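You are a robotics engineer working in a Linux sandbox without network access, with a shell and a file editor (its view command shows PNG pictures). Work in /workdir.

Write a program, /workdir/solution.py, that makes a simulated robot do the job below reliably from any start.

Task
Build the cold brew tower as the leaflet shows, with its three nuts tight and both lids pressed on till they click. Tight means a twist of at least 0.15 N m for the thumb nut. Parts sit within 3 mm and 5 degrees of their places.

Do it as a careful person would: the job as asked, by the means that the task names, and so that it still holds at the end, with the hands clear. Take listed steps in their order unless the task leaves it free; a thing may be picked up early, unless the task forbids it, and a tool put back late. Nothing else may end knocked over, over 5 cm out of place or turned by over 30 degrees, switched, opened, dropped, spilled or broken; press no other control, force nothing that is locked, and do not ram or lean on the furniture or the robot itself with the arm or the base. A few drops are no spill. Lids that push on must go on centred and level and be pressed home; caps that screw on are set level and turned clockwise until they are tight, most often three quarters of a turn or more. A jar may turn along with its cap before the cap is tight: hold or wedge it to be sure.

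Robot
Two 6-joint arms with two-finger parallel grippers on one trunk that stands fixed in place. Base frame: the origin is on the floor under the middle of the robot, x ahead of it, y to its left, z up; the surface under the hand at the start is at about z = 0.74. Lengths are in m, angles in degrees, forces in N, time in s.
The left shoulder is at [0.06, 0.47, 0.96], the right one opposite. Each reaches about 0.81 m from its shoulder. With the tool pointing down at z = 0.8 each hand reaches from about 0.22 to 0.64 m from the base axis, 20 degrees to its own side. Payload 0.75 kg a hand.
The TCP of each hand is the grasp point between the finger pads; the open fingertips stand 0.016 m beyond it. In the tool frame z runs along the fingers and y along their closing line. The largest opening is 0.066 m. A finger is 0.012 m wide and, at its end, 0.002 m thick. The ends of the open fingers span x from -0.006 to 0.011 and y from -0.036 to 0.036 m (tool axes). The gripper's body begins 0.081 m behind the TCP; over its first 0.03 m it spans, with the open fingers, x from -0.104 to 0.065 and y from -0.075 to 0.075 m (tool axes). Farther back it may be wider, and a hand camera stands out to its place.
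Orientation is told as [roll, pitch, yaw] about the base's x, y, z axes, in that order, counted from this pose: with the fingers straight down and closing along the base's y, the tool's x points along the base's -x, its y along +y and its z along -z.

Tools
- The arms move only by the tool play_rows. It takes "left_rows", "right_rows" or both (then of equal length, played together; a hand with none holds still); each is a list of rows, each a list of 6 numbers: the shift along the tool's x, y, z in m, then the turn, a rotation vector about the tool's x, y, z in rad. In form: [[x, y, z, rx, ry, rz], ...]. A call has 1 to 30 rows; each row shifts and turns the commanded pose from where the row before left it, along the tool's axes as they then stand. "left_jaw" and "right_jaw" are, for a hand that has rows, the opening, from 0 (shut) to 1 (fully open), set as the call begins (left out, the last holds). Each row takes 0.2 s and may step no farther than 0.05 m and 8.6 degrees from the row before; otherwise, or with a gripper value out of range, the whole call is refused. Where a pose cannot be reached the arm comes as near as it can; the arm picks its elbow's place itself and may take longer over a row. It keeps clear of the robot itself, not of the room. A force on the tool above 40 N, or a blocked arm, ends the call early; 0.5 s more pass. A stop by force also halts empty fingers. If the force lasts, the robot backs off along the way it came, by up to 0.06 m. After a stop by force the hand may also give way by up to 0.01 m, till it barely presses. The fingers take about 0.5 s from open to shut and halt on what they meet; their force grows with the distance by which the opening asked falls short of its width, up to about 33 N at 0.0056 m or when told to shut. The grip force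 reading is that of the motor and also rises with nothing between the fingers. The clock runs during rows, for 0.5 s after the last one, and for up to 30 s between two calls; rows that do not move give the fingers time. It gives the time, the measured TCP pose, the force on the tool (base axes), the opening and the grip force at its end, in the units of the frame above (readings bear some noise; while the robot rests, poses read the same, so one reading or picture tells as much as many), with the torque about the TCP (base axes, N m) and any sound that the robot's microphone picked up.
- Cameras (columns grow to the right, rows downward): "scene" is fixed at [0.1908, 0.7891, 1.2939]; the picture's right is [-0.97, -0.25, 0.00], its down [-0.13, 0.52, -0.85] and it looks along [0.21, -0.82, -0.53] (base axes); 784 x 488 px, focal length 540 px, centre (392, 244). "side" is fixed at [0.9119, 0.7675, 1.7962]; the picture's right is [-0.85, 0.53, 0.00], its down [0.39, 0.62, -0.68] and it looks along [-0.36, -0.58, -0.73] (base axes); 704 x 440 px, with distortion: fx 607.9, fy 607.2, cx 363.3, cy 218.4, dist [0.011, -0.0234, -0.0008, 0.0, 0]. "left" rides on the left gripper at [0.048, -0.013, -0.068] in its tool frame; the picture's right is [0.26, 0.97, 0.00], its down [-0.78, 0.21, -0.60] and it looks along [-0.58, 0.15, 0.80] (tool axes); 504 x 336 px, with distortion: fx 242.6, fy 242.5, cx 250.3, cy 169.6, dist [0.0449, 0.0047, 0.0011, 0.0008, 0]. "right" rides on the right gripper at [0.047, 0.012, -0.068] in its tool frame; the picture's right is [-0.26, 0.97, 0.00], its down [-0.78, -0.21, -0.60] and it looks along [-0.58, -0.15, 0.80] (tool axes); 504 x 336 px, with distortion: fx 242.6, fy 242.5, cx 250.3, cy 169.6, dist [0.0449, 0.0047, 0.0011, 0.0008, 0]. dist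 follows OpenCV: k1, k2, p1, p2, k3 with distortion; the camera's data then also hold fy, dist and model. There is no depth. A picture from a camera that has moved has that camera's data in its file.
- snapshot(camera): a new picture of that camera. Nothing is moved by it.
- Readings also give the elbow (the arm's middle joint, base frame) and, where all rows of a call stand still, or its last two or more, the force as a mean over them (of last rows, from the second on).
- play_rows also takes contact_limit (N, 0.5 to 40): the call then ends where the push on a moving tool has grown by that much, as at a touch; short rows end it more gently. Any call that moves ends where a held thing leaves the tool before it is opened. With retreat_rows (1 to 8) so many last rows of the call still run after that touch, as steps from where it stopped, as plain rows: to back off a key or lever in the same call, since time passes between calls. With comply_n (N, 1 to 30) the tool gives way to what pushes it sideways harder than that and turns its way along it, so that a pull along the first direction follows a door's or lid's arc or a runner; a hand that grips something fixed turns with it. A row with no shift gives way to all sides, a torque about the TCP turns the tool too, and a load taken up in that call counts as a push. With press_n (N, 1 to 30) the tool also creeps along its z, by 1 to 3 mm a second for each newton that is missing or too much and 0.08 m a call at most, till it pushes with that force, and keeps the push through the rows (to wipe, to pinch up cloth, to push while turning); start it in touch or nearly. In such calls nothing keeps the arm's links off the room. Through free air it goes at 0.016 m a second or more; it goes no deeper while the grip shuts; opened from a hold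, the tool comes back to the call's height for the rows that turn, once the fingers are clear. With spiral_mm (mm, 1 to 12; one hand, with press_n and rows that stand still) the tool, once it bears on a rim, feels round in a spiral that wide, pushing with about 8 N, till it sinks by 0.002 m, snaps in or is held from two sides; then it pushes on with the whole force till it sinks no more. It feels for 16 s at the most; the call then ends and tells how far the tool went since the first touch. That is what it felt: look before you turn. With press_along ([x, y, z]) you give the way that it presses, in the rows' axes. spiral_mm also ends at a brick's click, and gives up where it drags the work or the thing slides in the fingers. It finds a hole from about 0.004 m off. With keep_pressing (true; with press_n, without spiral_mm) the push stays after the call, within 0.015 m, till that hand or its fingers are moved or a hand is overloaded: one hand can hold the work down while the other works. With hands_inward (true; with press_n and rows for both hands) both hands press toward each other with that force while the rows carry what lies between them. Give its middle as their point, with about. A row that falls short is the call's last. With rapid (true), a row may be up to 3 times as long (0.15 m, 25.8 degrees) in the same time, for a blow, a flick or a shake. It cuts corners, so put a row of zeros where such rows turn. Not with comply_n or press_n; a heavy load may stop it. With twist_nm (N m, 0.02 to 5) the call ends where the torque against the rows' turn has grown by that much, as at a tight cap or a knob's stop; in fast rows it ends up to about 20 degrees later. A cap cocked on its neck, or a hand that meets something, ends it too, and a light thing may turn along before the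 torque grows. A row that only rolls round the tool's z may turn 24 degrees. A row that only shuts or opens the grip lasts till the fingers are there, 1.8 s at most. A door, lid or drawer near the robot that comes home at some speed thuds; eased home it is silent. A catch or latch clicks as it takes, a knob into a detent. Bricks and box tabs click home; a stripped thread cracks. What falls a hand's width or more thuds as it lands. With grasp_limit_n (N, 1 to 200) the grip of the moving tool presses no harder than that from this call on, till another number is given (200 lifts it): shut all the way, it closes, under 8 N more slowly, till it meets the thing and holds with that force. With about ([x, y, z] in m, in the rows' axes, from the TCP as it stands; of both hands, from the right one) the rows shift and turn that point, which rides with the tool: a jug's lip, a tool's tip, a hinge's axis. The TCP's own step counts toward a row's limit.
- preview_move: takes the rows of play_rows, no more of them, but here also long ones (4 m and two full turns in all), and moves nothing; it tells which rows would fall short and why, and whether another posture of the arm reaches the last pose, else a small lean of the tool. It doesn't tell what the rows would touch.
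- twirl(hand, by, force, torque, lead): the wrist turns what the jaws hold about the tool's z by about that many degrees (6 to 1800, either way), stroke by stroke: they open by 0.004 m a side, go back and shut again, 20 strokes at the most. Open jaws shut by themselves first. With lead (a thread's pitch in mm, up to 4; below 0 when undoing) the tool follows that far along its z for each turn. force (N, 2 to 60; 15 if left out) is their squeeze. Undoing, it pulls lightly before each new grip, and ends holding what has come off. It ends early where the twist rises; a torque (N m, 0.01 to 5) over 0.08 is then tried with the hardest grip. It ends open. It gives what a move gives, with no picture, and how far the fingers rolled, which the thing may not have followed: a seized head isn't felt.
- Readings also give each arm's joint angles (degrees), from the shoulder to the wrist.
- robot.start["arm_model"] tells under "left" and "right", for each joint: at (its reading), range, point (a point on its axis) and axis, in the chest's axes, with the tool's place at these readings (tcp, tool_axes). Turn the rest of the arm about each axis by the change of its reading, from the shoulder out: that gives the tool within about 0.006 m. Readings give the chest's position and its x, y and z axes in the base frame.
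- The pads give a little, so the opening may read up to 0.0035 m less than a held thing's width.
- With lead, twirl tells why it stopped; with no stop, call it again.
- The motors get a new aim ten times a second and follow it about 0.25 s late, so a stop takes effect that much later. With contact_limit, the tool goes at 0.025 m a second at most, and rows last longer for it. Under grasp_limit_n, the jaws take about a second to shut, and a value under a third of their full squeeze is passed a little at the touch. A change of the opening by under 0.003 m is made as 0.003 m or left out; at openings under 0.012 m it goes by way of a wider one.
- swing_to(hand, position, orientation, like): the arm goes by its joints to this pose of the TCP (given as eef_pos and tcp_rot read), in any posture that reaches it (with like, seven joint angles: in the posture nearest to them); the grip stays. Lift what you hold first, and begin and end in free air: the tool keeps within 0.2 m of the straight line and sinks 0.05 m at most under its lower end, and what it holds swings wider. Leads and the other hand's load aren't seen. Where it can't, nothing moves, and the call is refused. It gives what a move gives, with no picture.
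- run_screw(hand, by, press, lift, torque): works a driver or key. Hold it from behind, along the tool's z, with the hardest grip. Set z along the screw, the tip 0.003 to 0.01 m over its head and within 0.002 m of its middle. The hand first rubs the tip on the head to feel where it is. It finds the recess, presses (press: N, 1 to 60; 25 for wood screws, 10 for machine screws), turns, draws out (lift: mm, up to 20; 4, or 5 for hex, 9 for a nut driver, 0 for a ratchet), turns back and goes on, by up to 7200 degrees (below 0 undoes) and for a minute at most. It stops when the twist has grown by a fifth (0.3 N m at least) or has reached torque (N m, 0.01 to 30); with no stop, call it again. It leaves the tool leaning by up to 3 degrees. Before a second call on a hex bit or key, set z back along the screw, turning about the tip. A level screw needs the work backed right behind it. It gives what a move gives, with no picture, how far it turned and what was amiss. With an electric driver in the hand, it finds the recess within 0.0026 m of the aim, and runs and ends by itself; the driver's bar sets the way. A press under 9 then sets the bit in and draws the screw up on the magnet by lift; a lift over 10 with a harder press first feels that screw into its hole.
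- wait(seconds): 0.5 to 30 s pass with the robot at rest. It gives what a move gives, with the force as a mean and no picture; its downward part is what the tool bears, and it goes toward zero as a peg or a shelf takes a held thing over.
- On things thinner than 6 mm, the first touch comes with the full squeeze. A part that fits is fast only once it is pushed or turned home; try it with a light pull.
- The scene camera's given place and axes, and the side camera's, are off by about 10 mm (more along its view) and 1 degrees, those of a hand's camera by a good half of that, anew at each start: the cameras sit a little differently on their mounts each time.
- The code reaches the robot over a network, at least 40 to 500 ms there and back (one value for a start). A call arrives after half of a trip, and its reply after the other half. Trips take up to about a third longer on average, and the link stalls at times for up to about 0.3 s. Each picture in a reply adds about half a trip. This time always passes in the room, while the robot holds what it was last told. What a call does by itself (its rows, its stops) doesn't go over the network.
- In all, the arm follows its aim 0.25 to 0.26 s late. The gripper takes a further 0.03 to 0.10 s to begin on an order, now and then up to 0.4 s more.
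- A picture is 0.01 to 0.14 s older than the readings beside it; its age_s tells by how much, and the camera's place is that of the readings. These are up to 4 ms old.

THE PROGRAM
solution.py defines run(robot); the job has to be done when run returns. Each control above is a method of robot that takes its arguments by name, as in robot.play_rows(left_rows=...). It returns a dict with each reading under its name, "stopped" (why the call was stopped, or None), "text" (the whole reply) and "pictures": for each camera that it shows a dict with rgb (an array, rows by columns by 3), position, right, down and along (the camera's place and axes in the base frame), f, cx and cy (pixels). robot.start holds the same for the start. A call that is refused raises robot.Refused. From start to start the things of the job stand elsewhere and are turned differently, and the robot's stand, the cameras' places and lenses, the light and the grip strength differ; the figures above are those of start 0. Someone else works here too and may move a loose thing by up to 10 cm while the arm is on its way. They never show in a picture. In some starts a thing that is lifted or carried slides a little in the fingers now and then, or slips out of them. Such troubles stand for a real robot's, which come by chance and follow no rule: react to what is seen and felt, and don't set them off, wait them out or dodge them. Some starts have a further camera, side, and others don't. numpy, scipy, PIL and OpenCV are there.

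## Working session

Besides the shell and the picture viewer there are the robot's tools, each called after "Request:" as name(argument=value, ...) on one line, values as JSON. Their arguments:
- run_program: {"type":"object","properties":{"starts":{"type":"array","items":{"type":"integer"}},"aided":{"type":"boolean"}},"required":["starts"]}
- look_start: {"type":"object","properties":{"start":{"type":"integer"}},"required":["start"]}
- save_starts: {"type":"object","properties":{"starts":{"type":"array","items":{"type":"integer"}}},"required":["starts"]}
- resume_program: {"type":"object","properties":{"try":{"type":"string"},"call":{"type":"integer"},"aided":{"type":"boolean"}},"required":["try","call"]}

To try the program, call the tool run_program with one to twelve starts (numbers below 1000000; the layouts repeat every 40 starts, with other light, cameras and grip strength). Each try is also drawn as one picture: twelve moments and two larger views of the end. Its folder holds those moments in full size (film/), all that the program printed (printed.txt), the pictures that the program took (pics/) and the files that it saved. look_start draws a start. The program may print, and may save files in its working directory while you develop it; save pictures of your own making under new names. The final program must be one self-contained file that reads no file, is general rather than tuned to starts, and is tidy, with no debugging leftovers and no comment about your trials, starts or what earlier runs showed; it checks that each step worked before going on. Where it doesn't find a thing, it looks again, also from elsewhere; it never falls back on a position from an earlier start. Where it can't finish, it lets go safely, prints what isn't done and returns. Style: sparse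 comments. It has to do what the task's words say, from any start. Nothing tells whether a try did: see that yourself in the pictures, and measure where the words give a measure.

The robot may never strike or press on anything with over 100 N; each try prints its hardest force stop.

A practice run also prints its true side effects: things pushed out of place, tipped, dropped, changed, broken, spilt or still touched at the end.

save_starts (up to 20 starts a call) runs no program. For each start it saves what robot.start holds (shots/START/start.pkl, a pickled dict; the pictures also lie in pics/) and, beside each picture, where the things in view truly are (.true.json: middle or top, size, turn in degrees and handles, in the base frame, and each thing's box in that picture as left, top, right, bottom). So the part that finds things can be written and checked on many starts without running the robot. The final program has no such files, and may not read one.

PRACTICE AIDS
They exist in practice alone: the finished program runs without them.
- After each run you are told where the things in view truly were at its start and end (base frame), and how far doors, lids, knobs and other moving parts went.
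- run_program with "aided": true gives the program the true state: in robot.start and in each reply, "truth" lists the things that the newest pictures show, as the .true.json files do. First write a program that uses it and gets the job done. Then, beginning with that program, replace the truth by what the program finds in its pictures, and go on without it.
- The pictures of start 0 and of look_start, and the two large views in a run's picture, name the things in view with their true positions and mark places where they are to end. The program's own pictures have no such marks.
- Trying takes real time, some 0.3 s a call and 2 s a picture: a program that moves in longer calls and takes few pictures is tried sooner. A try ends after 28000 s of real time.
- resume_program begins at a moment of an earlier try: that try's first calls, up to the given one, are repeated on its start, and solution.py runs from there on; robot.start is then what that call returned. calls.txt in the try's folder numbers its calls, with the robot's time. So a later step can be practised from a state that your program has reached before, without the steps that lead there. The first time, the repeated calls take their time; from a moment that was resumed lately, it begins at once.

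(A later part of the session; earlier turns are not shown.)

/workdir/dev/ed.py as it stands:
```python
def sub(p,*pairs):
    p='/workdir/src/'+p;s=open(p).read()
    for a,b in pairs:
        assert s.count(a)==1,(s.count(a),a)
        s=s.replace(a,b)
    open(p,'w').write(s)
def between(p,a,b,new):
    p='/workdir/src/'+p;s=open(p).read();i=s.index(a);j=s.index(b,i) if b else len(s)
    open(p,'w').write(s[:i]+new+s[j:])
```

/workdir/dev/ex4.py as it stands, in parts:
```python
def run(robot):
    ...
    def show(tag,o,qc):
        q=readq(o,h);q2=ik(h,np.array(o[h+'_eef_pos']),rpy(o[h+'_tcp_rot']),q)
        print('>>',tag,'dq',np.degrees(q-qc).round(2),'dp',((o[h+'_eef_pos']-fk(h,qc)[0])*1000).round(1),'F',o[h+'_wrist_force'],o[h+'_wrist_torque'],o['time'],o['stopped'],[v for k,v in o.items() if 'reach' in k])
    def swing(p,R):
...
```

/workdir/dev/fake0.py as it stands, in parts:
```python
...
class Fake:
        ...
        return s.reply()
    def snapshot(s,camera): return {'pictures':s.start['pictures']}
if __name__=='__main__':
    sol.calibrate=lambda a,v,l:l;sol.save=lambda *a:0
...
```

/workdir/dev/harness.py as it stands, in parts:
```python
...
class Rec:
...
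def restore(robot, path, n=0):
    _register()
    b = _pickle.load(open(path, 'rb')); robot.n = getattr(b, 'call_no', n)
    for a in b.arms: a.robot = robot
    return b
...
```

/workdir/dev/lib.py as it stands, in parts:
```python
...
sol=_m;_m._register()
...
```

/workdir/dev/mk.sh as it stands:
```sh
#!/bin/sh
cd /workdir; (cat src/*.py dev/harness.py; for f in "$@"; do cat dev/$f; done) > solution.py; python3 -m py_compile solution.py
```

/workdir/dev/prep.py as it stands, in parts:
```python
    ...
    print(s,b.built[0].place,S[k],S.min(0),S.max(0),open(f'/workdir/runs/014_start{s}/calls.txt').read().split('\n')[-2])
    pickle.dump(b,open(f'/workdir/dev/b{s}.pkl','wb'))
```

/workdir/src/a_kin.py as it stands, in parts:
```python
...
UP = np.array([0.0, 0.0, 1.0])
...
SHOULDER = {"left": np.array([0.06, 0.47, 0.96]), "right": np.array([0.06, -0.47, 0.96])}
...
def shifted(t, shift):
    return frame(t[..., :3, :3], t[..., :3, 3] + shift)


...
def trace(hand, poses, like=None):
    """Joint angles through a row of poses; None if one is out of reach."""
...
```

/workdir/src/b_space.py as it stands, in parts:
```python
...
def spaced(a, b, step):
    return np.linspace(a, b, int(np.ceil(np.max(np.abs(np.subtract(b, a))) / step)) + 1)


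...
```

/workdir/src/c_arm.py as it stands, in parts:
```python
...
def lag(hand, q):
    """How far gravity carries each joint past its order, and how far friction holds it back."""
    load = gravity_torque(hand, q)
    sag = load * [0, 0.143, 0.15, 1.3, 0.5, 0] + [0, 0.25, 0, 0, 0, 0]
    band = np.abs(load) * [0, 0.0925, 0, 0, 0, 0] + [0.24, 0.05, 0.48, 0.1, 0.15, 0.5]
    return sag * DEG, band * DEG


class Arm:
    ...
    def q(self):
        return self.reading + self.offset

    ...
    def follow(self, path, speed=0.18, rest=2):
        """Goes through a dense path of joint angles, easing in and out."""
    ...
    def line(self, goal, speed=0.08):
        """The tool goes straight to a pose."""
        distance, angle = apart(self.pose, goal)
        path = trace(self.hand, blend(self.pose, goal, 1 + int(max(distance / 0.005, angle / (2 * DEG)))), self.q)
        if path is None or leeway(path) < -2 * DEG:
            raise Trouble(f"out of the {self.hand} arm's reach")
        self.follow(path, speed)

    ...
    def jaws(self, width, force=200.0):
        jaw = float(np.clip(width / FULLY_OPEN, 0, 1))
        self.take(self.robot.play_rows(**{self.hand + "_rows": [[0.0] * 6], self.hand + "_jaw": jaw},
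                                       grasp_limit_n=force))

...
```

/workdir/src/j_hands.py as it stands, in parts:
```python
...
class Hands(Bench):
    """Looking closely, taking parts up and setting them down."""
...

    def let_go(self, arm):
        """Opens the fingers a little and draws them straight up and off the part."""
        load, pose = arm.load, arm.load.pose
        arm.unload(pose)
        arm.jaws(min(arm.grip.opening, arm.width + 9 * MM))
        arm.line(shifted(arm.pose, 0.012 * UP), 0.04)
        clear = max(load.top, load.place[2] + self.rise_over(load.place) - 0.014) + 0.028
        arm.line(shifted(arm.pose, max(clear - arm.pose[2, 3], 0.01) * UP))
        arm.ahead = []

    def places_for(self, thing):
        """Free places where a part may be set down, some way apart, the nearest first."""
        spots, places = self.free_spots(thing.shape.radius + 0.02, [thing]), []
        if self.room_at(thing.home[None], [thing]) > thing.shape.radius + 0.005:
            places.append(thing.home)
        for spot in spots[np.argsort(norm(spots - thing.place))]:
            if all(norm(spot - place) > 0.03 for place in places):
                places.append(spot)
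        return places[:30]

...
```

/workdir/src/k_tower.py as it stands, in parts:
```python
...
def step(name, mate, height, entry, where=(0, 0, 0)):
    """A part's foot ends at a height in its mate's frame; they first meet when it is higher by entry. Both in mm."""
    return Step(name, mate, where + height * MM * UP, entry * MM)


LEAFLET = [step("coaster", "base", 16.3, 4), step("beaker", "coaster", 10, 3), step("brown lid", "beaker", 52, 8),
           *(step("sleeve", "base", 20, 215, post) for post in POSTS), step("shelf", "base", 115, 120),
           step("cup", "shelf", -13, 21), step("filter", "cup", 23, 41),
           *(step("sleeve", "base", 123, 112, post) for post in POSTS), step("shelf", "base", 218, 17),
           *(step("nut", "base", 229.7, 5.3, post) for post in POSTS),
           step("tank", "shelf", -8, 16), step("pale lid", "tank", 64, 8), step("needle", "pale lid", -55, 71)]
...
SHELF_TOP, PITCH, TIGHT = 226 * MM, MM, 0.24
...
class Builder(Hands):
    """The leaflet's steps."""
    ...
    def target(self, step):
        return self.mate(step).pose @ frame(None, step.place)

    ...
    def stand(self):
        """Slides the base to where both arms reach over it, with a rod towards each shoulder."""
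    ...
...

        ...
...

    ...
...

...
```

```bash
            if self.astray_by(load, step)[1] < 3.5 * MM:
                return
            arm.line(shifted(arm.pose, 3 * MM * UP), 0.025)
            self.regard(arm, self.watch(arm.partner, load, 2, (50, 65, 80)) + [arm.look()])
        raise Trouble(f"the {step.name} sticks")

    def check(self, arm, part, step):
        """Looks whether a part that was let go is in its place, and counts it as built if it is."""
        slants, views = (20, 40, 55) if part.name == "filter" else (45, 60, 75), []
        for watcher, count in ((arm.partner, 1), (arm, 1), (arm, 2)):
            views += self.watch(watcher, part, count, slants)
            if watcher is arm:
                self.refit_tower(views)
                part.seat = self.target(step)
                share, count = fit(part, views, self.things, IN_TOWER * [2, 2, 2, 4, 4, 1])
                beside, above, slant = self.astray_by(part, step)
                off = inverse(self.target(step)) @ part.pose; say('CHECK', part.name, round(share, 2), count, off[:3, 3] * 1000, np.degrees(off[:2, 2])); keep('check', views, [part, self.mate(step)], self)  #D
                seen = share > (0.28 if part.shape.glass else 0.4)
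                if seen and beside < 3 * MM and above < 3 * MM and slant < 3 * DEG:
                    shift = (part.place - self.target(step)[:3, 3]) * [1, 1, 0]
                    part.seat = shifted(self.target(step), shift * min(1, MM / (beside + 1e-9)))
                    self.built.append(part)
                    return
        part.astray = not seen
        raise Trouble(f"the {part.name} isn't in its place")

    def add(self, step):
        arm = self.fetch(step.name, self.target(step))
        part = arm.load
        self.insert(arm, step)
        self.lower(arm, step)
        if step.name == "nut":
            self.start_thread(arm, part)
        self.let_go(arm)
        self.check(arm, part, step)

    def lay_coaster(self, step):
        """The open hand doesn't pass between the rods, so the coaster is set on the plate and pushed into its recess."""
        self.stand()
        base, pushes = self.built[0], []
        for arm, tilt, gap in itertools.product(self.arms, np.radians([45, 52]), np.radians([60, 180, 300])):
            seat = touching(arm, tilt, np.array([-2, 0, 16]) * MM) @ frame(None, [0.028, 0, -0.014])
            end = frame(turn(2, gap + np.pi), step.place) @ inverse(seat)
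            start, space = shifted(end, 0.06 * heading(gap)), self.space(arm, width=0.016, other=False)
            mark = min(way_down(space, base.pose @ end, 0).mark, way_down(space, base.pose @ start, 0.07).mark)
            pushes.append((mark + 0.3 * (arm is self.right), arm, gap, start, end))
        _, pusher, gap, start, end = max(pushes, key=lambda push: push[0])
        beside = Step("coaster", "base", 0.048 * heading(gap) + 0.02 * UP, 0)
        arm = self.fetch("coaster", self.target(beside))
        coaster = arm.load
        self.insert(arm, beside)
        self.let_go(arm)
        if pusher is not arm:
            self.park(arm)
        pusher.jaws(0.016)
        self.travel(pusher, joints(pusher.hand, shifted(base.pose @ start, 0.05 * UP)))
        pusher.line(base.pose @ start)
        pusher.settle(base.pose @ start, 0.8 * MM, 3)
        pusher.line(base.pose @ end, 0.025)
        coaster.seat = self.target(step)
        pusher.line(base.pose @ start)
        pusher.line(shifted(pusher.pose, 0.05 * UP))
        self.check(pusher, coaster, step)

    def press(self, step):
        """Presses a lid home with the fingertips, harder and harder till it snaps."""
        lid, ways = self.built[-1], []
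        top = lid.pose @ frame(None, lid.shape.height * UP)
        for arm, tilt in itertools.product(self.arms, np.radians([0, 9, 11, 13, 20, 30, 45, 60])):
            space = self.space(arm, [lid], width=0.022, other=False)
            way = best_way(space, top, touching(arm, tilt, FINGERTIP), self.rise_over(top[:3, 3]))
            ways.append((min(way.mark, 0.5) + 0.5 * np.cos(tilt) + 0.05 * way.mark, way, arm))
        _, way, arm = max(ways, key=lambda entry: entry[0])
        say('press', arm.hand, round(way.mark, 2), round(np.degrees(np.arccos(-way.tool[2, 2]))))  #D
        self.park(arm.partner)
        arm.jaws(0.022)
        self.travel(arm, way.path[0])
        arm.line(shifted(way.tool, 0.008 * UP))
        arm.settle(shifted(way.tool, 0.005 * UP), 0.8 * MM, 4)
        arm.heard = ""
        for force in range(3, 37, 3):
            arm.bear(shifted(way.tool, -MM * UP), FINGERTIP + arm.fingers, force)
            say('force', force, (carry(arm.pose, FINGERTIP) - carry(way.tool, FINGERTIP)) * 1000, arm.force, arm.heard)  #D
            if "snap" in arm.heard or norm(arm.force) > 34:
                break
        arm.line(shifted(way.tool, 0.01 * UP), 0.03)
        self.get_clear(arm)
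        snapped, self.built = "snap" in arm.heard, self.built[:-1]
        self.check(arm, lid, step)
        if not snapped:
            raise Trouble(f"the {lid.name} doesn't snap on")

    def swing_round(self, arm, tool, axis, way, space, most):
        """The joints' path as far as the tool can go round an upright axis, one way or the other."""
        path, back = [joints(arm.hand, tool, arm.q if arm.load else None)], shifted(tool, -axis)
        while path[0] is not None and 5 * len(path) <= most:
            q = joints(arm.hand, shifted(frame(turn(2, way * 5 * DEG * len(path))) @ back, axis), path[-1])
            if q is None or comfort(q[None]) < 0.4 or len(path) % 3 == 0 and space.clearance(q) < 0.008:
                break
            path.append(q)
        return path

    def start_thread(self, arm, nut):
        space = self.space(arm, self.built, load=False)
        tool = shifted(aligned(arm.pose, nut, frame(None, nut.place)), -1.5 * MM * UP)
        path = self.swing_round(arm, tool, nut.place, -1, space, 120)
        say('start thread', 5 * len(path) - 5)  #D
        if len(path) > 1:
            arm.follow(np.array(path), 0.12)

    def screw(self, step):
        """Turns a nut down in strokes while the other hand holds a post; the grip is light enough to slip in time."""
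        nut, base, strokes = self.built[-1], self.built[0], []
        grip, post_grip = GRIPS["nut"][0], grips(0, 70, 18, 36, 15, range(55, 81, 5))[0]
        for arm, tilt in itertools.product(self.arms, np.radians([0, 4, 8, 12, 16, 22, 30, 40])):
            seat = seat_in(arm, grip, tilt)
            tool = frame(turn(2, bearing(nut.place - SHOULDER[arm.hand])), nut.place) @ inverse(seat)
            space = self.space(arm, self.built, width=0.04, other=False)
            back, on = (5 * len(self.swing_round(arm, tool, nut.place, way, space, 140)) - 5 for way in (1, -1))
            strokes.append((back + on - 3 * tilt / DEG if back and on else -999, arm, tool[:3, :3], seat, back, on))
        _, arm, axes, seat, back, on = max(strokes, key=lambda stroke: stroke[0])
        helper, angles = arm.partner, np.radians(np.arange(back - 5, -on + 4, -5))

        def stroke():
            turns = turn(2, angles) @ axes @ seat[:3, :3]
            return frame(turns, nut.place + angles[:, None] * PITCH / (2 * np.pi) * UP - angles[0] * PITCH / (2 * np.pi) * UP) @ inverse(seat)

        self.park(arm)
        posts = [post for post in POSTS if norm((post - step.place)[:2]) > 0.01]
        mark, tools = max((self.ways_to_post(helper, post_grip, base.seat[None], post) for post in posts), key=lambda way: way[0])
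        say('screw', arm.hand, round(np.degrees(np.arccos(-axes[2, 2]))), back, on, 'hold', round(mark, 2))  #D
        if mark < 0.1:
            raise Trouble("no way to hold the tower")
        self.hold_post(helper, post_grip, tools[0])
        arm.jaws(0.04)
        middle = len(angles) // 2
        self.travel(arm, joints(arm.hand, shifted(stroke()[middle], 0.03 * UP)))
        force, turned, free, tight = 10, 0, [], False
        while turned < 7 * 360 and not tight:
            share, count = fit(nut, [arm.look()], self.things, np.array([1.5 * MM, 1.5 * MM, MM, 0, 0, 0]))
            if share < 0.4:
                raise Trouble("the nut can't be made out")
            if not free:
                arm.line(stroke()[middle], 0.04)
                arm.follow(trace(arm.hand, stroke()[middle::-1], arm.q))
            arm.settle(stroke()[0], 0.8 * MM, 2, PAD)
            arm.jaws(0, force)
            if abs(arm.width - grip.width) > 4 * MM:
                raise Trouble("the nut wasn't caught")
            path = trace(arm.hand, shifted(stroke(), -MM * UP), arm.q)
            for part in np.array_split(path, 1 + len(path) // 20):
                arm.follow(part, rest=0)
                turned += 5 * len(part)
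                free.append(-arm.torque @ arm.pose[:3, 2])
                twist = free[-1] - np.median(free[:3])
                say('turn', turned, 'h', round((nut.place[2] - base.place[2]) * 1000, 1), round(share, 2), 'tz', round(free[-1], 3), force, round(arm.width * 1000, 1), arm.force, arm.heard)  #D
                if twist > 0.09:
                    break
            tight = twist > TIGHT
            force += 5 * (twist > 0.09)
            done = np.flatnonzero((path == part[-1]).all(1))[0]
            nut.seat = shifted(nut.seat, -(twist < 0.09) * PITCH * done / 72 * UP)
            arm.jaws(0.04)
            if not tight:
                arm.follow(trace(arm.hand, stroke()[done::-1], arm.q))
        arm.line(shifted(arm.pose, 0.04 * UP), 0.05)
        self.leave_post(helper, post_grip)
        if not tight:
            raise Trouble("the nut doesn't get tight")

    def recover(self):
        """Frees and empties the hands, and looks where the tower is."""
        self.unseen = []
        for arm in self.arms:
            if not arm.load and arm.width < 0.03:
                arm.jaws(arm.width + 0.012)
            self.get_clear(arm)
        for arm in self.arms:
            if not arm.load:
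                self.park(arm)
        for arm in self.arms:
            if arm.load:
                self.regard(arm, [arm.look()])
                self.set_down(arm, self.places_for(arm.load))

    def persist(self, action, *arguments):
        """Does something, and after a mishap sets things right and does it again."""
        for attempt in range(7):
            try:
                if attempt:
                    self.recover()
                    if self.built:
                        self.find_tower()
                return action(*arguments)
            except Exception as error:
                say('TROUBLE', repr(error) if isinstance(error, Trouble) else _tb.format_exc())  #D
                trouble = error
        raise Trouble(trouble)

    def carry_out(self, step):
        self.persist(self.lay_coaster if step.name == "coaster" else self.add, step)
        if step.name == "nut":
            self.persist(self.screw, step)
        if step.name.endswith("lid"):
            self.persist(lambda: self.press(step) if self.built[-1].name == step.name else (self.add(step), self.press(step)))

    def finish(self):
        for _ in range(3):
            try:
                self.recover()
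                for arm in self.arms:
                    self.park(arm)
                return
            except Exception as error:
                print(f"While clearing the hands: {error}")


def run(robot):
    builder, steps = Builder(robot), list(LEAFLET)
    try:
        builder.wake()
        builder.persist(builder.calibrate)
        builder.persist(builder.prepare)
        while steps:
            checkpoint(builder, str(len(LEAFLET) - len(steps))); say('=====', steps[0].name)  #D
            builder.carry_out(steps[0])
            steps.pop(0)
        print("The tower is built.")
    except Exception as error:
        print(f"Stopped: {error}. Not done: {', '.join(step.name for step in steps)}.")
    builder.finish()
E
python3 - <<'E'
s=open('harness.py').read()
s=s.replace("""for t in b.things if t not in things]))""","""for t in b.things if t not in things], REC and REC.truth))""")
s+='''def dump_stock(b, views, spots):
    for v in views: v.__dict__.pop('tones', None)
    if b.built: save(f'stock{REC.n}', (b, views, spots, REC.truth))
def start_no(): return int(_os.getcwd().split('start')[-1])
'''
s=s.replace("    if not REC: print(LINES[-1])","    if not REC: print(LINES[-1])\n    elif len(LINES) % 10 == 0: open('say.txt', 'w').write('\\n'.join(LINES) + '\\n')")
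s=s.replace("def keep(tag, views, things, b):\n","def keep(tag, views, things, b):\n    if not things or not views: return\n")
s=s.replace("[(v.arm.hand, cv2.imencode('.png', v.rgb)[1], v.pose","[(v.arm.hand, _png(v), v.pose")
s+='''def _png(v):
    if not hasattr(v, 'png'): v.png = cv2.imencode('.jpg', v.rgb, [cv2.IMWRITE_JPEG_QUALITY, 97, cv2.IMWRITE_JPEG_SAMPLING_FACTOR, cv2.IMWRITE_JPEG_SAMPLING_FACTOR_444])[1]
    return v.png
'''
open('harness.py','w').write(s)
s=open('kv.py').read().replace("line, tag, vs, ts, os_ = e;","line, tag, vs, ts, os_ = e[:5];")
open('kv.py','w').write(s)
E
echo 'run = harnessed(run)' > full.py; ./mk.sh full.py; cd ..; python3 -m pyflakes solution.py 2>&1 | head; df -h /workdir | tail -1
```

```text
python3.13: No module named pyflakes
/dev/vda        252G  2.1G   80G   3% /
```

```bash
cd /workdir/dev; cat > fake1.py <<'E'
from fake0 import *
class Fake1(Fake):
    turns=0
    def play_rows(s,**kw):
        for h in SHOULDER:
            if h+'_jaw' in kw:
                s.w[h]=kw[h+'_jaw']*.066 or s.next
                s.turns=s.turns+1 if kw.get('grasp_limit_n')==10 else s.turns
        return super().play_rows(**kw)
    def reply(s):
        o=super().reply();o['heard']='snap'
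        for h in SHOULDER: o[h+'_wrist_torque']=[0,0,.07+(.5 if s.turns%5==4 else 0)]
        return o
def fake(s):
    f=Fake1(s);f.next=.006;R=sol.REC=sol.Rec(f);b=sol.restore(R,f'/workdir/dev/b{s}.pkl')
    for t in b.things: t.astray,t.home=False,t.place
    for a in b.arms: f.q[a.hand]=a.reading-lag(a.hand,a.reading)[0]
    f.snapshot=lambda camera:{'pictures':{camera:dict(f.start['pictures'][camera],position=[9,9,9])}}
    sol.fit=lambda *a,**k:(.8,200);sol.likeness=lambda *a,**k:1.;sol.keep=lambda *a:0;sol.save=lambda *a:0
    l0=sol.lag;sol.lag=lambda h,q:(l0(h,q)[0],0*l0(h,q)[1])
    t0=sol.Hands.take;h0=sol.Builder.hold_post
    def take(self,arm,thing,grip,*a): f.next=grip.width;return t0(self,arm,thing,grip,*a)
    def hold(self,arm,grip,*a): f.next=grip.width;h0(self,arm,grip,*a);f.next=.024 if grip.width>.01 else .006;f.turns=0
    sol.Hands.take=take;sol.Builder.hold_post=hold
    def say(*a):
        if a[0] in SHOW: print(f'[{R.n} {f.t:.0f} {time.process_time():.0f}]',*a,flush=True)
    sol.say=say
    return b
SHOW=('plan','slide','stand','press','TROUBLE','screw','relay','start thread','set down')
if __name__=='__main__':
    b=fake(int(sys.argv[1]))
    for st in LEAFLET: b.carry_out(st)
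    b.finish()
E
timeout 560 python3 fake1.py 7 2>&1 | cut -c1-200 | head -70
```

```text
[5 11 3] stand [493.31 -23.63 740.92] -34.9 to [360.   -20.   740.92]
[5 11 3] slide [np.float64(1.21), np.float64(1.25)]
[36 77 6] stand [360.   -20.   740.92] 0.0 to [360.   -20.   740.92]
[41 86 10] plan coaster right 0.57 (0.0, 55, array([ -14.,   41.,  112.,   56.,   68., -152.]))
[94 178 21] plan beaker right 1.17 (0.0235, 60, array([ 19.,  55.,  71., -90.,  32., 111.]))
[145 264 33] plan brown lid right 0.6 (0.0155, 9, array([ 29.,  27., 114.,  -8.,  47., 143.]))
[191 343 42] press right 0.93 13
[215 393 47] plan sleeve left 1.21 (0.0, 45, array([-42.,  51.,  63.,  51.,  52., -87.]))
[259 462 52] plan sleeve left 1.22 (0.0, 35, array([-36.,  50.,  61.,  37.,  60., -83.]))
[305 541 57] plan sleeve left 1.22 (0.0, 35, array([-33.,  49.,  63.,  38.,  64., -91.]))
[349 609 65] plan shelf left 1.27 (0.042, 50, array([-19.,  50.,  85., -53.,  70., 132.]))
[395 692 73] plan cup right 1.23 (-0.0215, 60, array([ 34.,  48.,  84., -65.,  73., 129.]))
[442 771 88] plan filter right 1.24 (0.0, 30, array([ 32.,  50.,  64., -19.,  90., 144.]))
[490 855 99] plan sleeve left 1.26 (0.0, 35, array([-29.,  48.,  64.,  38.,  68., -98.]))
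[532 920 104] plan sleeve left 1.25 (0.0, 35, array([ -24.,   49.,   63.,   37.,   73., -103.]))
[574 988 110] plan sleeve left 1.25 (0.0, 35, array([ -19.,   50.,   60.,   36.,   77., -108.]))
[619 1065 119] plan shelf left 1.34 (0.042, 20, array([-16.,  35., 100., -16.,  60., 145.]))
[658 1129 125] plan nut left 1.01 (0.0, 20, array([-28.,  40.,  92.,  -2.,  28.,   4.]))
[684 1168 127] start thread 45
[687 1174 127] TROUBLE Trouble("out of the left arm's reach")
[702 1210 131] plan nut right 0.69 (0.0, 10, array([52., 41., 42.,  0., 87., -0.]))
[728 1244 136] start thread 55
[731 1250 136] TROUBLE Trouble("out of the right arm's reach")
[748 1292 140] plan nut right 0.73 (0.0, 10, array([52., 41., 42., -0., 87.,  1.]))
[772 1323 142] start thread 60
[774 1328 142] TROUBLE Trouble("out of the right arm's reach")
[790 1367 147] plan nut right 0.74 (0.0, 10, array([52., 41., 42.,  0., 87., -0.]))
[814 1397 149] start thread 60
[816 1402 149] TROUBLE Trouble("out of the right arm's reach")
[833 1443 154] plan nut right 0.74 (0.0, 10, array([52., 41., 42.,  0., 87., -0.]))
[859 1476 157] start thread 60
[861 1481 157] TROUBLE Trouble("out of the right arm's reach")
[877 1519 161] plan nut right 0.73 (0.0, 10, array([52., 41., 42.,  0., 87., -0.]))
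[902 1548 165] start thread 60
[904 1553 165] TROUBLE Trouble("out of the right arm's reach")
[921 1596 169] plan nut right 0.74 (0.0, 10, array([52., 41., 42.,  0., 87., -0.]))
[945 1627 171] start thread 60
[947 1631 171] TROUBLE Trouble("out of the right arm's reach")
Traceback (most recent call last):
  File "/workdir/dev/fake1.py", line 32, in <module>
    for st in LEAFLET: b.carry_out(st)
                       ~~~~~~~~~~~^^^^
  File "/workdir/src/k_tower.py", line 411, in carry_out
    self.persist(self.lay_coaster if step.name == "coaster" else self.add, step)
    ~~~~~~~~~~~~^^^^^^^^^^^^^^^^^^^^^^^^^^^^^^^^^^^^^^^^^^^^^^^^^^^^^^^^^^^^^^^^
  File "/workdir/src/k_tower.py", line 408, in persist
    raise Trouble(trouble)
sol.Trouble: out of the right arm's reach
```

```bash
cd /workdir/dev; python3 - <<'E'
from ed import *
sub('k_tower.py',
('''        if step.name == "nut":
            self.start_thread(arm, part)
        self.let_go(arm)
''','''        self.let_go(arm, self.start_thread(arm, part) if step.name == "nut" else ())
'''),
('''    def start_thread(self, arm, nut):
''','''    def start_thread(self, arm, nut):
        """Turns a nut that was just set on; gives the way back."""
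'''),
('''        if len(path) > 1:
            arm.follow(np.array(path), 0.12)
''','''        arm.follow(path, 0.12)
        return path[::-1]
'''),
('''            if not tight:
                arm.follow(trace(arm.hand, stroke()[done::-1], arm.q))
        arm.line(shifted(arm.pose, 0.04 * UP), 0.05)
''','''            end = middle if tight or turned >= 7 * 360 else 0
            arm.follow(trace(arm.hand, stroke()[spaced(done, end, 1).round().astype(int)], arm.q))
        arm.line(shifted(arm.pose, 0.03 * UP), 0.05)
'''))
sub('j_hands.py',('def let_go(self, arm):','def let_go(self, arm, back=()):'),
('''        arm.line(shifted(arm.pose, 0.012 * UP), 0.04)
''','''        if len(back):
            arm.follow(back)
        arm.line(shifted(arm.pose, 0.012 * UP), 0.04)
'''))
E
cat > fake2.py <<'E'
from fake1 import *
b=fake(int(sys.argv[1]));n=int(sys.argv[2]);b.stand()
for st in LEAFLET[:n]:
    t=[t for t in b.things if t.name==st.name and t not in b.built][0];t.seat=b.target(st);b.built.append(t)
for st in LEAFLET[n:]: b.carry_out(st)
b.finish()
E
timeout 560 python3 fake2.py 7 13 2>&1 | cut -c1-200 | head -50
```

```text
[5 11 2] stand [493.31 -23.63 740.92] -34.9 to [360.   -20.   740.92]
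[5 11 3] slide [np.float64(1.21), np.float64(1.25)]
[36 77 6] stand [360.   -20.   740.92] 0.0 to [360.   -20.   740.92]
[42 91 8] plan nut left 1.01 (0.0, 20, array([-28.,  40.,  92.,  -2.,  28.,   4.]))
[67 132 12] start thread 45
[78 150 14] screw right 16 70 70 hold 1.25
[93 178 15] TROUBLE Traceback (most recent call last):
  File "/workdir/src/k_tower.py", line 403, in persist
    return action(*arguments)
  File "/workdir/src/k_tower.py", line 371, in screw
    nut.seat = shifted(nut.seat, -(twist < 0.09) * PITCH * done / 72 * UP)
                                 ^^^^^^^^^^^^^^^
TypeError: The numpy boolean negative, the `-` operator, is not supported, use the `~` operator or the logical_not function instead.

[113 225 19] screw right 16 70 70 hold 1.25
[128 254 19] TROUBLE Traceback (most recent call last):
  File "/workdir/src/k_tower.py", line 403, in persist
    return action(*arguments)
  File "/workdir/src/k_tower.py", line 371, in screw
    nut.seat = shifted(nut.seat, -(twist < 0.09) * PITCH * done / 72 * UP)
                                 ^^^^^^^^^^^^^^^
TypeError: The numpy boolean negative, the `-` operator, is not supported, use the `~` operator or the logical_not function instead.

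[146 296 22] screw right 16 70 70 hold 1.25
[161 325 23] TROUBLE Traceback (most recent call last):
  File "/workdir/src/k_tower.py", line 403, in persist
    return action(*arguments)
  File "/workdir/src/k_tower.py", line 371, in screw
    nut.seat = shifted(nut.seat, -(twist < 0.09) * PITCH * done / 72 * UP)
                                 ^^^^^^^^^^^^^^^
TypeError: The numpy boolean negative, the `-` operator, is not supported, use the `~` operator or the logical_not function instead.

[179 367 26] screw right 16 70 70 hold 1.25
[194 395 27] TROUBLE Traceback (most recent call last):
  File "/workdir/src/k_tower.py", line 403, in persist
    return action(*arguments)
  File "/workdir/src/k_tower.py", line 371, in screw
    nut.seat = shifted(nut.seat, -(twist < 0.09) * PITCH * done / 72 * UP)
                                 ^^^^^^^^^^^^^^^
TypeError: The numpy boolean negative, the `-` operator, is not supported, use the `~` operator or the logical_not function instead.

[212 437 30] screw right 16 70 70 hold 1.25
[227 465 30] TROUBLE Traceback (most recent call last):
  File "/workdir/src/k_tower.py", line 403, in persist
    return action(*arguments)
  File "/workdir/src/k_tower.py", line 371, in screw
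    nut.seat = shifted(nut.seat, -(twist < 0.09) * PITCH * done / 72 * UP)
                                 ^^^^^^^^^^^^^^^
TypeError: The numpy boolean negative, the `-` operator, is not supported, use the `~` operator or the logical_not function instead.
```

```bash
cd /workdir/dev; python3 - <<'E'
from ed import *
sub('k_tower.py',('-(twist < 0.09) * PITCH * done / 72 * UP','-PITCH * done / 72 * (twist < 0.09) * UP'))
E
timeout 560 python3 fake2.py 7 13 2>&1 | cut -c1-200 | head -30; ./mk.sh full.py
```

```text
[5 11 2] stand [493.31 -23.63 740.92] -34.9 to [360.   -20.   740.92]
[5 11 3] slide [np.float64(1.21), np.float64(1.25)]
[36 77 7] stand [360.   -20.   740.92] 0.0 to [360.   -20.   740.92]
[42 91 8] plan nut left 1.01 (0.0, 20, array([-28.,  40.,  92.,  -2.,  28.,   4.]))
[67 132 13] start thread 45
[78 150 14] screw right 16 70 70 hold 1.25
[123 235 18] plan nut left 1.21 (0.0, 0, array([-19.,  39.,  91.,   0.,  50., -85.]))
[153 279 27] start thread 120
[164 303 30] screw left 0 140 140 hold 1.25
[218 423 33] plan nut left 1.01 (0.0, 20, array([ -9.,  51.,  69., -13.,  76., 146.]))
[248 471 40] start thread 45
[259 490 42] screw right 0 140 140 hold 1.25
[312 609 45] plan tank right 1.35 (0.0, 20, array([ 3., 38., 84.,  2., 38., -4.]))
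[354 676 54] plan pale lid right 0.52 (0.0, 25, array([ 33.,  24., 127., -29.,  48., 146.]))
[390 731 59] press right 1.22 9
[407 765 64] plan needle right 1.08 (0.0, 70, array([ 10.,  27., 144.,   5., -61.,  -1.]))
```

Request:
run_program(starts=[0,2,4,6,8,9,10,12], aided=true)

```text
start 0: the program ran to its end; ended at 917 s after 331 calls; force stops 0; side effects: none; picture: runs/021_start0/film.png
truly, at the start (base frame, m): tower base middle [0.48, -0.045, 0.858], turned 57.0 degrees; bamboo sleeve middle [0.549, 0.37, 0.792], turned 92.0 degrees; bamboo sleeve middle [0.551, 0.32, 0.792], turned 92.0 degrees; bamboo sleeve middle [0.552, 0.27, 0.792], turned 92.0 degrees; bamboo sleeve middle [0.554, 0.22, 0.792], turned 92.0 degrees; bamboo sleeve middle [0.556, 0.17, 0.792], turned 92.0 degrees; bamboo sleeve middle [0.557, 0.121, 0.792], turned 92.0 degrees; round shelf middle [0.344, 0.318, 0.759], turned -88.0 degrees; round shelf middle [0.349, 0.16, 0.759], turned -88.0 degrees; cork coaster middle [0.312, -0.262, 0.751], turned 90.0 degrees; coffee beaker middle [0.549, -0.254, 0.775], turned 72.0 degrees; narrow brew cup middle [0.541, -0.387, 0.777], turned -105.0 degrees; filter disc middle [0.416, -0.327, 0.776], turned -153.0 degrees; wide water tank middle [0.563, -0.563, 0.776], turned -40.0 degrees; drip needle middle [0.431, -0.461, 0.789], turned 90.0 degrees; thumb nut middle [0.471, 0.323, 0.754], turned 92.0 degrees
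truly, at the end (base frame, m): tower base middle [0.34, -0.022, 0.858], turned 31.0 degrees; bamboo sleeve middle [0.549, 0.37, 0.792], turned 92.0 degrees; bamboo sleeve middle [0.551, 0.32, 0.792], turned 92.0 degrees; bamboo sleeve middle [0.552, 0.27, 0.792], turned 92.0 degrees; bamboo sleeve middle [0.554, 0.22, 0.792], turned 92.0 degrees; bamboo sleeve middle [0.556, 0.17, 0.792], turned 92.0 degrees; bamboo sleeve middle [0.557, 0.121, 0.792], turned 92.0 degrees; round shelf middle [0.344, 0.318, 0.759], turned -88.0 degrees; round shelf middle [0.349, 0.16, 0.759], turned -88.0 degrees; cork coaster middle [0.34, -0.021, 0.762], turned 147.0 degrees; coffee beaker middle [0.55, -0.254, 0.775], turned 72.0 degrees; narrow brew cup middle [0.541, -0.387, 0.777], turned -105.0 degrees; filter disc middle [0.416, -0.327, 0.776], turned -153.0 degrees; wide water tank middle [0.563, -0.563, 0.776], turned -40.0 degrees; drip needle middle [0.431, -0.461, 0.789], turned 90.0 degrees; thumb nut middle [0.471, 0.323, 0.754], turned 92.0 degrees
Stopped: no grip for the coaster. Not done: coaster, beaker, brown lid, sleeve, sleeve, sleeve, shelf, cup, filter, sleeve, sleeve, sleeve, shelf, nut, nut, nut, tank, pale lid, needle.
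[331 917] real 2356 cpu 830

start 2: the program ran to its end; ended at 1027 s after 362 calls; force stops 1, the hardest at 40 N; side effects: none; picture: runs/021_start2/film.png
truly, at the start (base frame, m): tower base middle [0.54, 0.015, 0.858], turned 110.0 degrees; bamboo sleeve middle [0.602, 0.419, 0.792], turned 89.0 degrees; bamboo sleeve middle [0.601, 0.369, 0.792], turned 89.0 degrees; bamboo sleeve middle [0.6, 0.319, 0.792], turned 89.0 degrees; bamboo sleeve middle [0.6, 0.269, 0.792], turned 89.0 degrees; bamboo sleeve middle [0.599, 0.219, 0.792], turned 89.0 degrees; bamboo sleeve middle [0.598, 0.169, 0.792], turned 89.0 degrees; round shelf middle [0.394, 0.376, 0.759], turned -91.0 degrees; round shelf middle [0.392, 0.218, 0.759], turned -91.0 degrees; cork coaster middle [0.374, -0.208, 0.751], turned 89.0 degrees; coffee beaker middle [0.583, -0.188, 0.775], turned 13.0 degrees; narrow brew cup middle [0.586, -0.278, 0.777], turned -167.0 degrees; filter disc middle [0.497, -0.235, 0.776], turned -37.0 degrees; wide water tank middle [0.44, -0.508, 0.776], turned -5.0 degrees; drip needle middle [0.492, -0.408, 0.789], turned 89.0 degrees; thumb nut middle [0.521, 0.376, 0.754], turned 89.0 degrees
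truly, at the end (base frame, m): tower base middle [0.363, -0.019, 0.858], turned 148.0 degrees; bamboo sleeve middle [0.602, 0.419, 0.792], turned 89.0 degrees; bamboo sleeve middle [0.601, 0.369, 0.792], turned 89.0 degrees; bamboo sleeve middle [0.6, 0.319, 0.792], turned 89.0 degrees; bamboo sleeve middle [0.6, 0.269, 0.792], turned 89.0 degrees; bamboo sleeve middle [0.599, 0.219, 0.792], turned 89.0 degrees; bamboo sleeve middle [0.598, 0.169, 0.792], turned 89.0 degrees; round shelf middle [0.394, 0.376, 0.759], turned -91.0 degrees; round shelf middle [0.392, 0.218, 0.759], turned -91.0 degrees; cork coaster middle [0.362, -0.018, 0.762], turned -104.0 degrees; coffee beaker middle [0.583, -0.188, 0.775], turned 13.0 degrees; narrow brew cup middle [0.586, -0.278, 0.777], turned -167.0 degrees; filter disc middle [0.497, -0.235, 0.776], turned -37.0 degrees; wide water tank middle [0.44, -0.508, 0.776], turned -5.0 degrees; drip needle middle [0.492, -0.408, 0.789], turned 89.0 degrees; thumb nut middle [0.521, 0.376, 0.754], turned 89.0 degrees
Stopped: stopped in row 12 (left hand): the force on the tool passed its limit at 40 N (the readings are from after the stop); the commanded pose is now the measured one. Not done: coaster, beaker, brown lid, sleeve, sleeve, sleeve, shelf, cup, filter, sleeve, sleeve, sleeve, shelf, nut, nut, nut, tank, pale lid, needle.
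[362 1026] real 2173 cpu 669

start 4: the program ran to its end; ended at 4136 s after 2213 calls; force stops 0; side effects: tower post is still touched; picture: runs/021_start4/film.png
truly, at the start (base frame, m): tower base middle [0.48, 0.044, 0.858], turned -99.0 degrees; bamboo sleeve middle [0.561, 0.463, 0.792], turned 92.0 degrees; bamboo sleeve middle [0.562, 0.413, 0.792], turned 92.0 degrees; bamboo sleeve middle [0.564, 0.363, 0.792], turned 92.0 degrees; bamboo sleeve middle [0.566, 0.313, 0.792], turned 92.0 degrees; bamboo sleeve middle [0.567, 0.263, 0.792], turned 92.0 degrees; bamboo sleeve middle [0.569, 0.213, 0.792], turned 92.0 degrees; round shelf middle [0.355, 0.41, 0.759], turned -88.0 degrees; round shelf middle [0.36, 0.253, 0.759], turned -88.0 degrees; cork coaster middle [0.344, -0.188, 0.751], turned -17.0 degrees; coffee beaker middle [0.67, -0.275, 0.77], turned 149.0 degrees; narrow brew cup middle [0.56, -0.125, 0.777], turned 15.0 degrees; filter disc middle [0.57, -0.373, 0.776], turned 67.0 degrees; wide water tank middle [0.45, -0.447, 0.776], turned -68.0 degrees; drip needle middle [0.45, -0.364, 0.789], turned 90.0 degrees; thumb nut middle [0.482, 0.416, 0.754], turned 92.0 degrees
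truly, at the end (base frame, m): tower base middle [0.367, -0.024, 0.858], turned -86.0 degrees; bamboo sleeve middle [0.343, -0.073, 0.91], turned -60.0 degrees; bamboo sleeve middle [0.336, 0.022, 0.91], turned -50.0 degrees; bamboo sleeve middle [0.422, -0.02, 0.91], turned -90.0 degrees; bamboo sleeve middle [0.342, -0.074, 0.807], turned 16.0 degrees; bamboo sleeve middle [0.336, 0.021, 0.807], turned 11.0 degrees; bamboo sleeve middle [0.422, -0.021, 0.807], turned -43.0 degrees; round shelf middle [0.367, -0.024, 0.962], turned 34.0 degrees; round shelf middle [0.367, -0.024, 0.859], turned -86.0 degrees; cork coaster middle [0.368, -0.024, 0.762], turned 26.0 degrees; coffee beaker middle [0.369, -0.023, 0.795], turned -135.0 degrees; narrow brew cup middle [0.369, -0.024, 0.875], turned 46.0 degrees; filter disc middle [0.369, -0.025, 0.897], turned -111.0 degrees; wide water tank middle [0.45, -0.447, 0.776], turned -68.0 degrees; drip needle middle [0.45, -0.364, 0.789], turned 90.0 degrees; thumb nut middle [0.482, 0.416, 0.754], turned 92.0 degrees
Stopped: out of the left arm's reach. Not done: nut, nut, tank, pale lid, needle.
While clearing the hands: out of the left arm's reach
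While clearing the hands: out of the left arm's reach
While clearing the hands: out of the left arm's reach
[2213 4136] real 9893 cpu 325

start 6: the program ran to its end; ended at 934 s after 318 calls; force stops 0; side effects: none; picture: runs/021_start6/film.png
truly, at the start (base frame, m): tower base middle [0.497, 0.021, 0.858], turned 83.0 degrees; bamboo sleeve middle [0.542, 0.456, 0.792], turned 90.0 degrees; bamboo sleeve middle [0.542, 0.406, 0.792], turned 90.0 degrees; bamboo sleeve middle [0.542, 0.356, 0.792], turned 90.0 degrees; bamboo sleeve middle [0.542, 0.306, 0.792], turned 90.0 degrees; bamboo sleeve middle [0.542, 0.256, 0.792], turned 90.0 degrees; bamboo sleeve middle [0.542, 0.206, 0.792], turned 90.0 degrees; round shelf middle [0.335, 0.41, 0.759], turned -90.0 degrees; round shelf middle [0.335, 0.252, 0.759], turned -90.0 degrees; cork coaster middle [0.367, -0.158, 0.751], turned -23.0 degrees; coffee beaker middle [0.525, -0.191, 0.775], turned 57.0 degrees; narrow brew cup middle [0.674, -0.273, 0.772], turned 175.0 degrees; filter disc middle [0.662, -0.366, 0.771], turned 98.0 degrees; wide water tank middle [0.466, -0.456, 0.776], turned 175.0 degrees; drip needle middle [0.45, -0.364, 0.789], turned 90.0 degrees; thumb nut middle [0.462, 0.411, 0.754], turned 90.0 degrees
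truly, at the end (base frame, m): tower base middle [0.34, -0.018, 0.858], turned 34.0 degrees; bamboo sleeve middle [0.542, 0.456, 0.792], turned 90.0 degrees; bamboo sleeve middle [0.542, 0.406, 0.792], turned 90.0 degrees; bamboo sleeve middle [0.542, 0.356, 0.792], turned 90.0 degrees; bamboo sleeve middle [0.542, 0.306, 0.792], turned 90.0 degrees; bamboo sleeve middle [0.542, 0.256, 0.792], turned 90.0 degrees; bamboo sleeve middle [0.542, 0.206, 0.792], turned 90.0 degrees; round shelf middle [0.335, 0.41, 0.759], turned -90.0 degrees; round shelf middle [0.335, 0.252, 0.759], turned -90.0 degrees; cork coaster middle [0.34, -0.017, 0.762], turned -45.0 degrees; coffee beaker middle [0.525, -0.191, 0.775], turned 57.0 degrees; narrow brew cup middle [0.674, -0.273, 0.772], turned 175.0 degrees; filter disc middle [0.662, -0.366, 0.771], turned 98.0 degrees; wide water tank middle [0.466, -0.456, 0.776], turned 175.0 degrees; drip needle middle [0.45, -0.364, 0.789], turned 90.0 degrees; thumb nut middle [0.462, 0.411, 0.754], turned 90.0 degrees
Stopped: no grip for the coaster. Not done: coaster, beaker, brown lid, sleeve, sleeve, sleeve, shelf, cup, filter, sleeve, sleeve, sleeve, shelf, nut, nut, nut, tank, pale lid, needle.
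[318 934] real 2291 cpu 792

start 8: the program ran to its end; ended at 1392 s after 549 calls; force stops 0; side effects: none; picture: runs/021_start8/film.png
truly, at the start (base frame, m): tower base middle [0.535, 0.128, 0.858], turned -170.0 degrees; bamboo sleeve middle [0.615, 0.519, 0.792], turned 91.0 degrees; bamboo sleeve middle [0.616, 0.469, 0.792], turned 91.0 degrees; bamboo sleeve middle [0.616, 0.419, 0.792], turned 91.0 degrees; bamboo sleeve middle [0.617, 0.369, 0.792], turned 91.0 degrees; bamboo sleeve middle [0.618, 0.319, 0.792], turned 91.0 degrees; bamboo sleeve middle [0.618, 0.269, 0.792], turned 91.0 degrees; round shelf middle [0.409, 0.47, 0.759], turned -89.0 degrees; round shelf middle [0.411, 0.312, 0.759], turned -89.0 degrees; cork coaster middle [0.419, -0.087, 0.751], turned 34.0 degrees; coffee beaker middle [0.587, -0.11, 0.775], turned -96.0 degrees; narrow brew cup middle [0.725, -0.255, 0.772], turned -161.0 degrees; filter disc middle [0.473, -0.403, 0.771], turned -57.0 degrees; wide water tank middle [0.509, -0.222, 0.781], turned 95.0 degrees; drip needle middle [0.486, -0.29, 0.789], turned 87.0 degrees; thumb nut middle [0.536, 0.472, 0.754], turned 91.0 degrees
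truly, at the end (base frame, m): tower base middle [0.361, 0.065, 0.858], turned 154.0 degrees; bamboo sleeve middle [0.615, 0.519, 0.792], turned 91.0 degrees; bamboo sleeve middle [0.616, 0.469, 0.792], turned 91.0 degrees; bamboo sleeve middle [0.616, 0.419, 0.792], turned 91.0 degrees; bamboo sleeve middle [0.617, 0.369, 0.792], turned 91.0 degrees; bamboo sleeve middle [0.618, 0.319, 0.792], turned 91.0 degrees; bamboo sleeve middle [0.618, 0.269, 0.792], turned 91.0 degrees; round shelf middle [0.409, 0.47, 0.759], turned -89.0 degrees; round shelf middle [0.411, 0.312, 0.759], turned -89.0 degrees; cork coaster middle [0.361, 0.066, 0.762], turned 127.0 degrees; coffee beaker middle [0.359, 0.067, 0.795], turned 17.0 degrees; narrow brew cup middle [0.725, -0.255, 0.772], turned -161.0 degrees; filter disc middle [0.473, -0.403, 0.771], turned -57.0 degrees; wide water tank middle [0.509, -0.222, 0.781], turned 95.0 degrees; drip needle middle [0.486, -0.29, 0.789], turned 87.0 degrees; thumb nut middle [0.536, 0.472, 0.754], turned 91.0 degrees
Stopped: the brown lid doesn't snap on. Not done: brown lid, sleeve, sleeve, sleeve, shelf, cup, filter, sleeve, sleeve, sleeve, shelf, nut, nut, nut, tank, pale lid, needle.
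[549 1392] real 1477 cpu 190

start 9: the program ran to its end; ended at 916 s after 313 calls; force stops 1, the hardest at 40 N; side effects: none; picture: runs/021_start9/film.png
truly, at the start (base frame, m): tower base middle [0.5, -0.016, 0.858], turned -155.0 degrees; bamboo sleeve middle [0.615, 0.4, 0.792], turned 90.0 degrees; bamboo sleeve middle [0.615, 0.35, 0.792], turned 90.0 degrees; bamboo sleeve middle [0.615, 0.3, 0.792], turned 90.0 degrees; bamboo sleeve middle [0.615, 0.25, 0.792], turned 90.0 degrees; bamboo sleeve middle [0.615, 0.2, 0.792], turned 90.0 degrees; bamboo sleeve middle [0.615, 0.15, 0.792], turned 90.0 degrees; round shelf middle [0.408, 0.354, 0.759], turned -90.0 degrees; round shelf middle [0.408, 0.196, 0.759], turned -90.0 degrees; cork coaster middle [0.414, -0.232, 0.751], turned 131.0 degrees; coffee beaker middle [0.716, -0.302, 0.77], turned -169.0 degrees; narrow brew cup middle [0.586, -0.185, 0.777], turned 93.0 degrees; filter disc middle [0.529, -0.343, 0.776], turned 114.0 degrees; wide water tank middle [0.544, -0.264, 0.781], turned -111.0 degrees; drip needle middle [0.5, -0.413, 0.789], turned 90.0 degrees; thumb nut middle [0.535, 0.355, 0.754], turned 90.0 degrees
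truly, at the end (base frame, m): tower base middle [0.367, -0.026, 0.858], turned 152.0 degrees; bamboo sleeve middle [0.615, 0.4, 0.792], turned 90.0 degrees; bamboo sleeve middle [0.615, 0.35, 0.792], turned 90.0 degrees; bamboo sleeve middle [0.615, 0.3, 0.792], turned 90.0 degrees; bamboo sleeve middle [0.615, 0.25, 0.792], turned 90.0 degrees; bamboo sleeve middle [0.615, 0.2, 0.792], turned 90.0 degrees; bamboo sleeve middle [0.615, 0.15, 0.792], turned 90.0 degrees; round shelf middle [0.408, 0.354, 0.759], turned -90.0 degrees; round shelf middle [0.408, 0.196, 0.759], turned -90.0 degrees; cork coaster middle [0.368, -0.026, 0.762], turned -70.0 degrees; coffee beaker middle [0.716, -0.302, 0.77], turned -169.0 degrees; narrow brew cup middle [0.586, -0.185, 0.777], turned 93.0 degrees; filter disc middle [0.529, -0.343, 0.776], turned 114.0 degrees; wide water tank middle [0.544, -0.264, 0.781], turned -111.0 degrees; drip needle middle [0.5, -0.413, 0.789], turned 90.0 degrees; thumb nut middle [0.535, 0.355, 0.754], turned 90.0 degrees
Stopped: no grip for the coaster. Not done: coaster, beaker, brown lid, sleeve, sleeve, sleeve, shelf, cup, filter, sleeve, sleeve, sleeve, shelf, nut, nut, nut, tank, pale lid, needle.
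[313 916] real 2130 cpu 684

start 10: the program ran to its end; ended at 2728 s after 1380 calls; force stops 0; side effects: none; picture: runs/021_start10/film.png
truly, at the start (base frame, m): tower base middle [0.43, -0.121, 0.858], turned 28.0 degrees; bamboo sleeve middle [0.546, 0.303, 0.792], turned 92.0 degrees; bamboo sleeve middle [0.547, 0.253, 0.792], turned 92.0 degrees; bamboo sleeve middle [0.549, 0.203, 0.792], turned 92.0 degrees; bamboo sleeve middle [0.55, 0.153, 0.792], turned 92.0 degrees; bamboo sleeve middle [0.552, 0.103, 0.792], turned 92.0 degrees; bamboo sleeve middle [0.553, 0.053, 0.792], turned 92.0 degrees; round shelf middle [0.34, 0.25, 0.759], turned -88.0 degrees; round shelf middle [0.345, 0.092, 0.759], turned -88.0 degrees; cork coaster middle [0.369, -0.307, 0.751], turned 66.0 degrees; coffee beaker middle [0.517, -0.327, 0.775], turned -26.0 degrees; narrow brew cup middle [0.593, -0.233, 0.772], turned -180.0 degrees; filter disc middle [0.424, -0.436, 0.776], turned 87.0 degrees; wide water tank middle [0.399, -0.608, 0.776], turned 44.0 degrees; drip needle middle [0.45, -0.514, 0.789], turned 90.0 degrees; thumb nut middle [0.467, 0.255, 0.754], turned 92.0 degrees
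truly, at the end (base frame, m): tower base middle [0.339, -0.086, 0.858], turned 30.0 degrees; bamboo sleeve middle [0.546, 0.303, 0.792], turned 92.0 degrees; bamboo sleeve middle [0.577, 0.312, 0.76], turned -41.0 degrees; bamboo sleeve middle [0.394, -0.086, 0.91], turned -58.0 degrees; bamboo sleeve middle [0.312, -0.134, 0.807], turned 44.0 degrees; bamboo sleeve middle [0.312, -0.04, 0.807], turned 139.0 degrees; bamboo sleeve middle [0.394, -0.085, 0.807], turned -2.0 degrees; round shelf middle [0.34, 0.25, 0.759], turned -88.0 degrees; round shelf middle [0.34, -0.086, 0.859], turned 30.0 degrees; cork coaster middle [0.34, -0.087, 0.762], turned -104.0 degrees; coffee beaker middle [0.34, -0.088, 0.795], turned 38.0 degrees; narrow brew cup middle [0.34, -0.087, 0.875], turned -150.0 degrees; filter disc middle [0.341, -0.089, 0.897], turned -101.0 degrees; wide water tank middle [0.399, -0.608, 0.776], turned 44.0 degrees; drip needle middle [0.45, -0.514, 0.789], turned 90.0 degrees; thumb nut middle [0.467, 0.255, 0.754], turned 92.0 degrees
Stopped: the sleeve is nowhere to be seen. Not done: sleeve, sleeve, shelf, nut, nut, nut, tank, pale lid, needle.
[1380 2728] real 3171 cpu 362

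start 12: the program ran to its end; ended at 3184 s after 1448 calls; force stops 0; side effects: none; picture: runs/021_start12/film.png
truly, at the start (base frame, m): tower base middle [0.503, -0.017, 0.858], turned 152.0 degrees; bamboo sleeve middle [0.57, 0.401, 0.792], turned 89.0 degrees; bamboo sleeve middle [0.569, 0.351, 0.792], turned 89.0 degrees; bamboo sleeve middle [0.568, 0.301, 0.792], turned 89.0 degrees; bamboo sleeve middle [0.567, 0.251, 0.792], turned 89.0 degrees; bamboo sleeve middle [0.567, 0.201, 0.792], turned 89.0 degrees; bamboo sleeve middle [0.566, 0.151, 0.792], turned 89.0 degrees; round shelf middle [0.362, 0.358, 0.759], turned -91.0 degrees; round shelf middle [0.36, 0.2, 0.759], turned -91.0 degrees; cork coaster middle [0.303, -0.198, 0.751], turned 49.0 degrees; coffee beaker middle [0.55, -0.215, 0.775], turned 90.0 degrees; narrow brew cup middle [0.681, -0.28, 0.772], turned 147.0 degrees; filter disc middle [0.479, -0.258, 0.776], turned 67.0 degrees; wide water tank middle [0.583, -0.444, 0.781], turned -178.0 degrees; drip needle middle [0.45, -0.414, 0.789], turned 90.0 degrees; thumb nut middle [0.489, 0.357, 0.754], turned 89.0 degrees
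truly, at the end (base frame, m): tower base middle [0.348, 0.077, 0.867], turned 138.0 degrees; bamboo sleeve middle [0.311, 0.028, 0.913], turned -64.0 degrees; bamboo sleeve middle [0.331, 0.121, 0.926], turned 1.0 degrees; bamboo sleeve middle [0.401, 0.058, 0.917], turned -49.0 degrees; bamboo sleeve middle [0.311, 0.044, 0.811], turned 10.0 degrees; bamboo sleeve middle [0.331, 0.136, 0.825], turned -119.0 degrees; bamboo sleeve middle [0.401, 0.073, 0.815], turned -54.0 degrees; round shelf middle [0.347, 0.062, 0.97], turned 18.0 degrees; round shelf middle [0.347, 0.076, 0.868], turned -102.0 degrees; cork coaster middle [0.347, 0.091, 0.772], turned 81.0 degrees; coffee beaker middle [0.346, 0.084, 0.804], turned -151.0 degrees; narrow brew cup middle [0.348, 0.073, 0.884], turned 175.0 degrees; filter disc middle [0.34, 0.079, 0.909], turned -143.0 degrees; wide water tank middle [0.583, -0.444, 0.781], turned -178.0 degrees; drip needle middle [0.45, -0.414, 0.789], turned 90.0 degrees; thumb nut middle [0.489, 0.357, 0.754], turned 89.0 degrees
Stopped: the tower isn't where it was. Not done: nut, nut, nut, tank, pale lid, needle.
[1448 3184] real 4791 cpu 285
```

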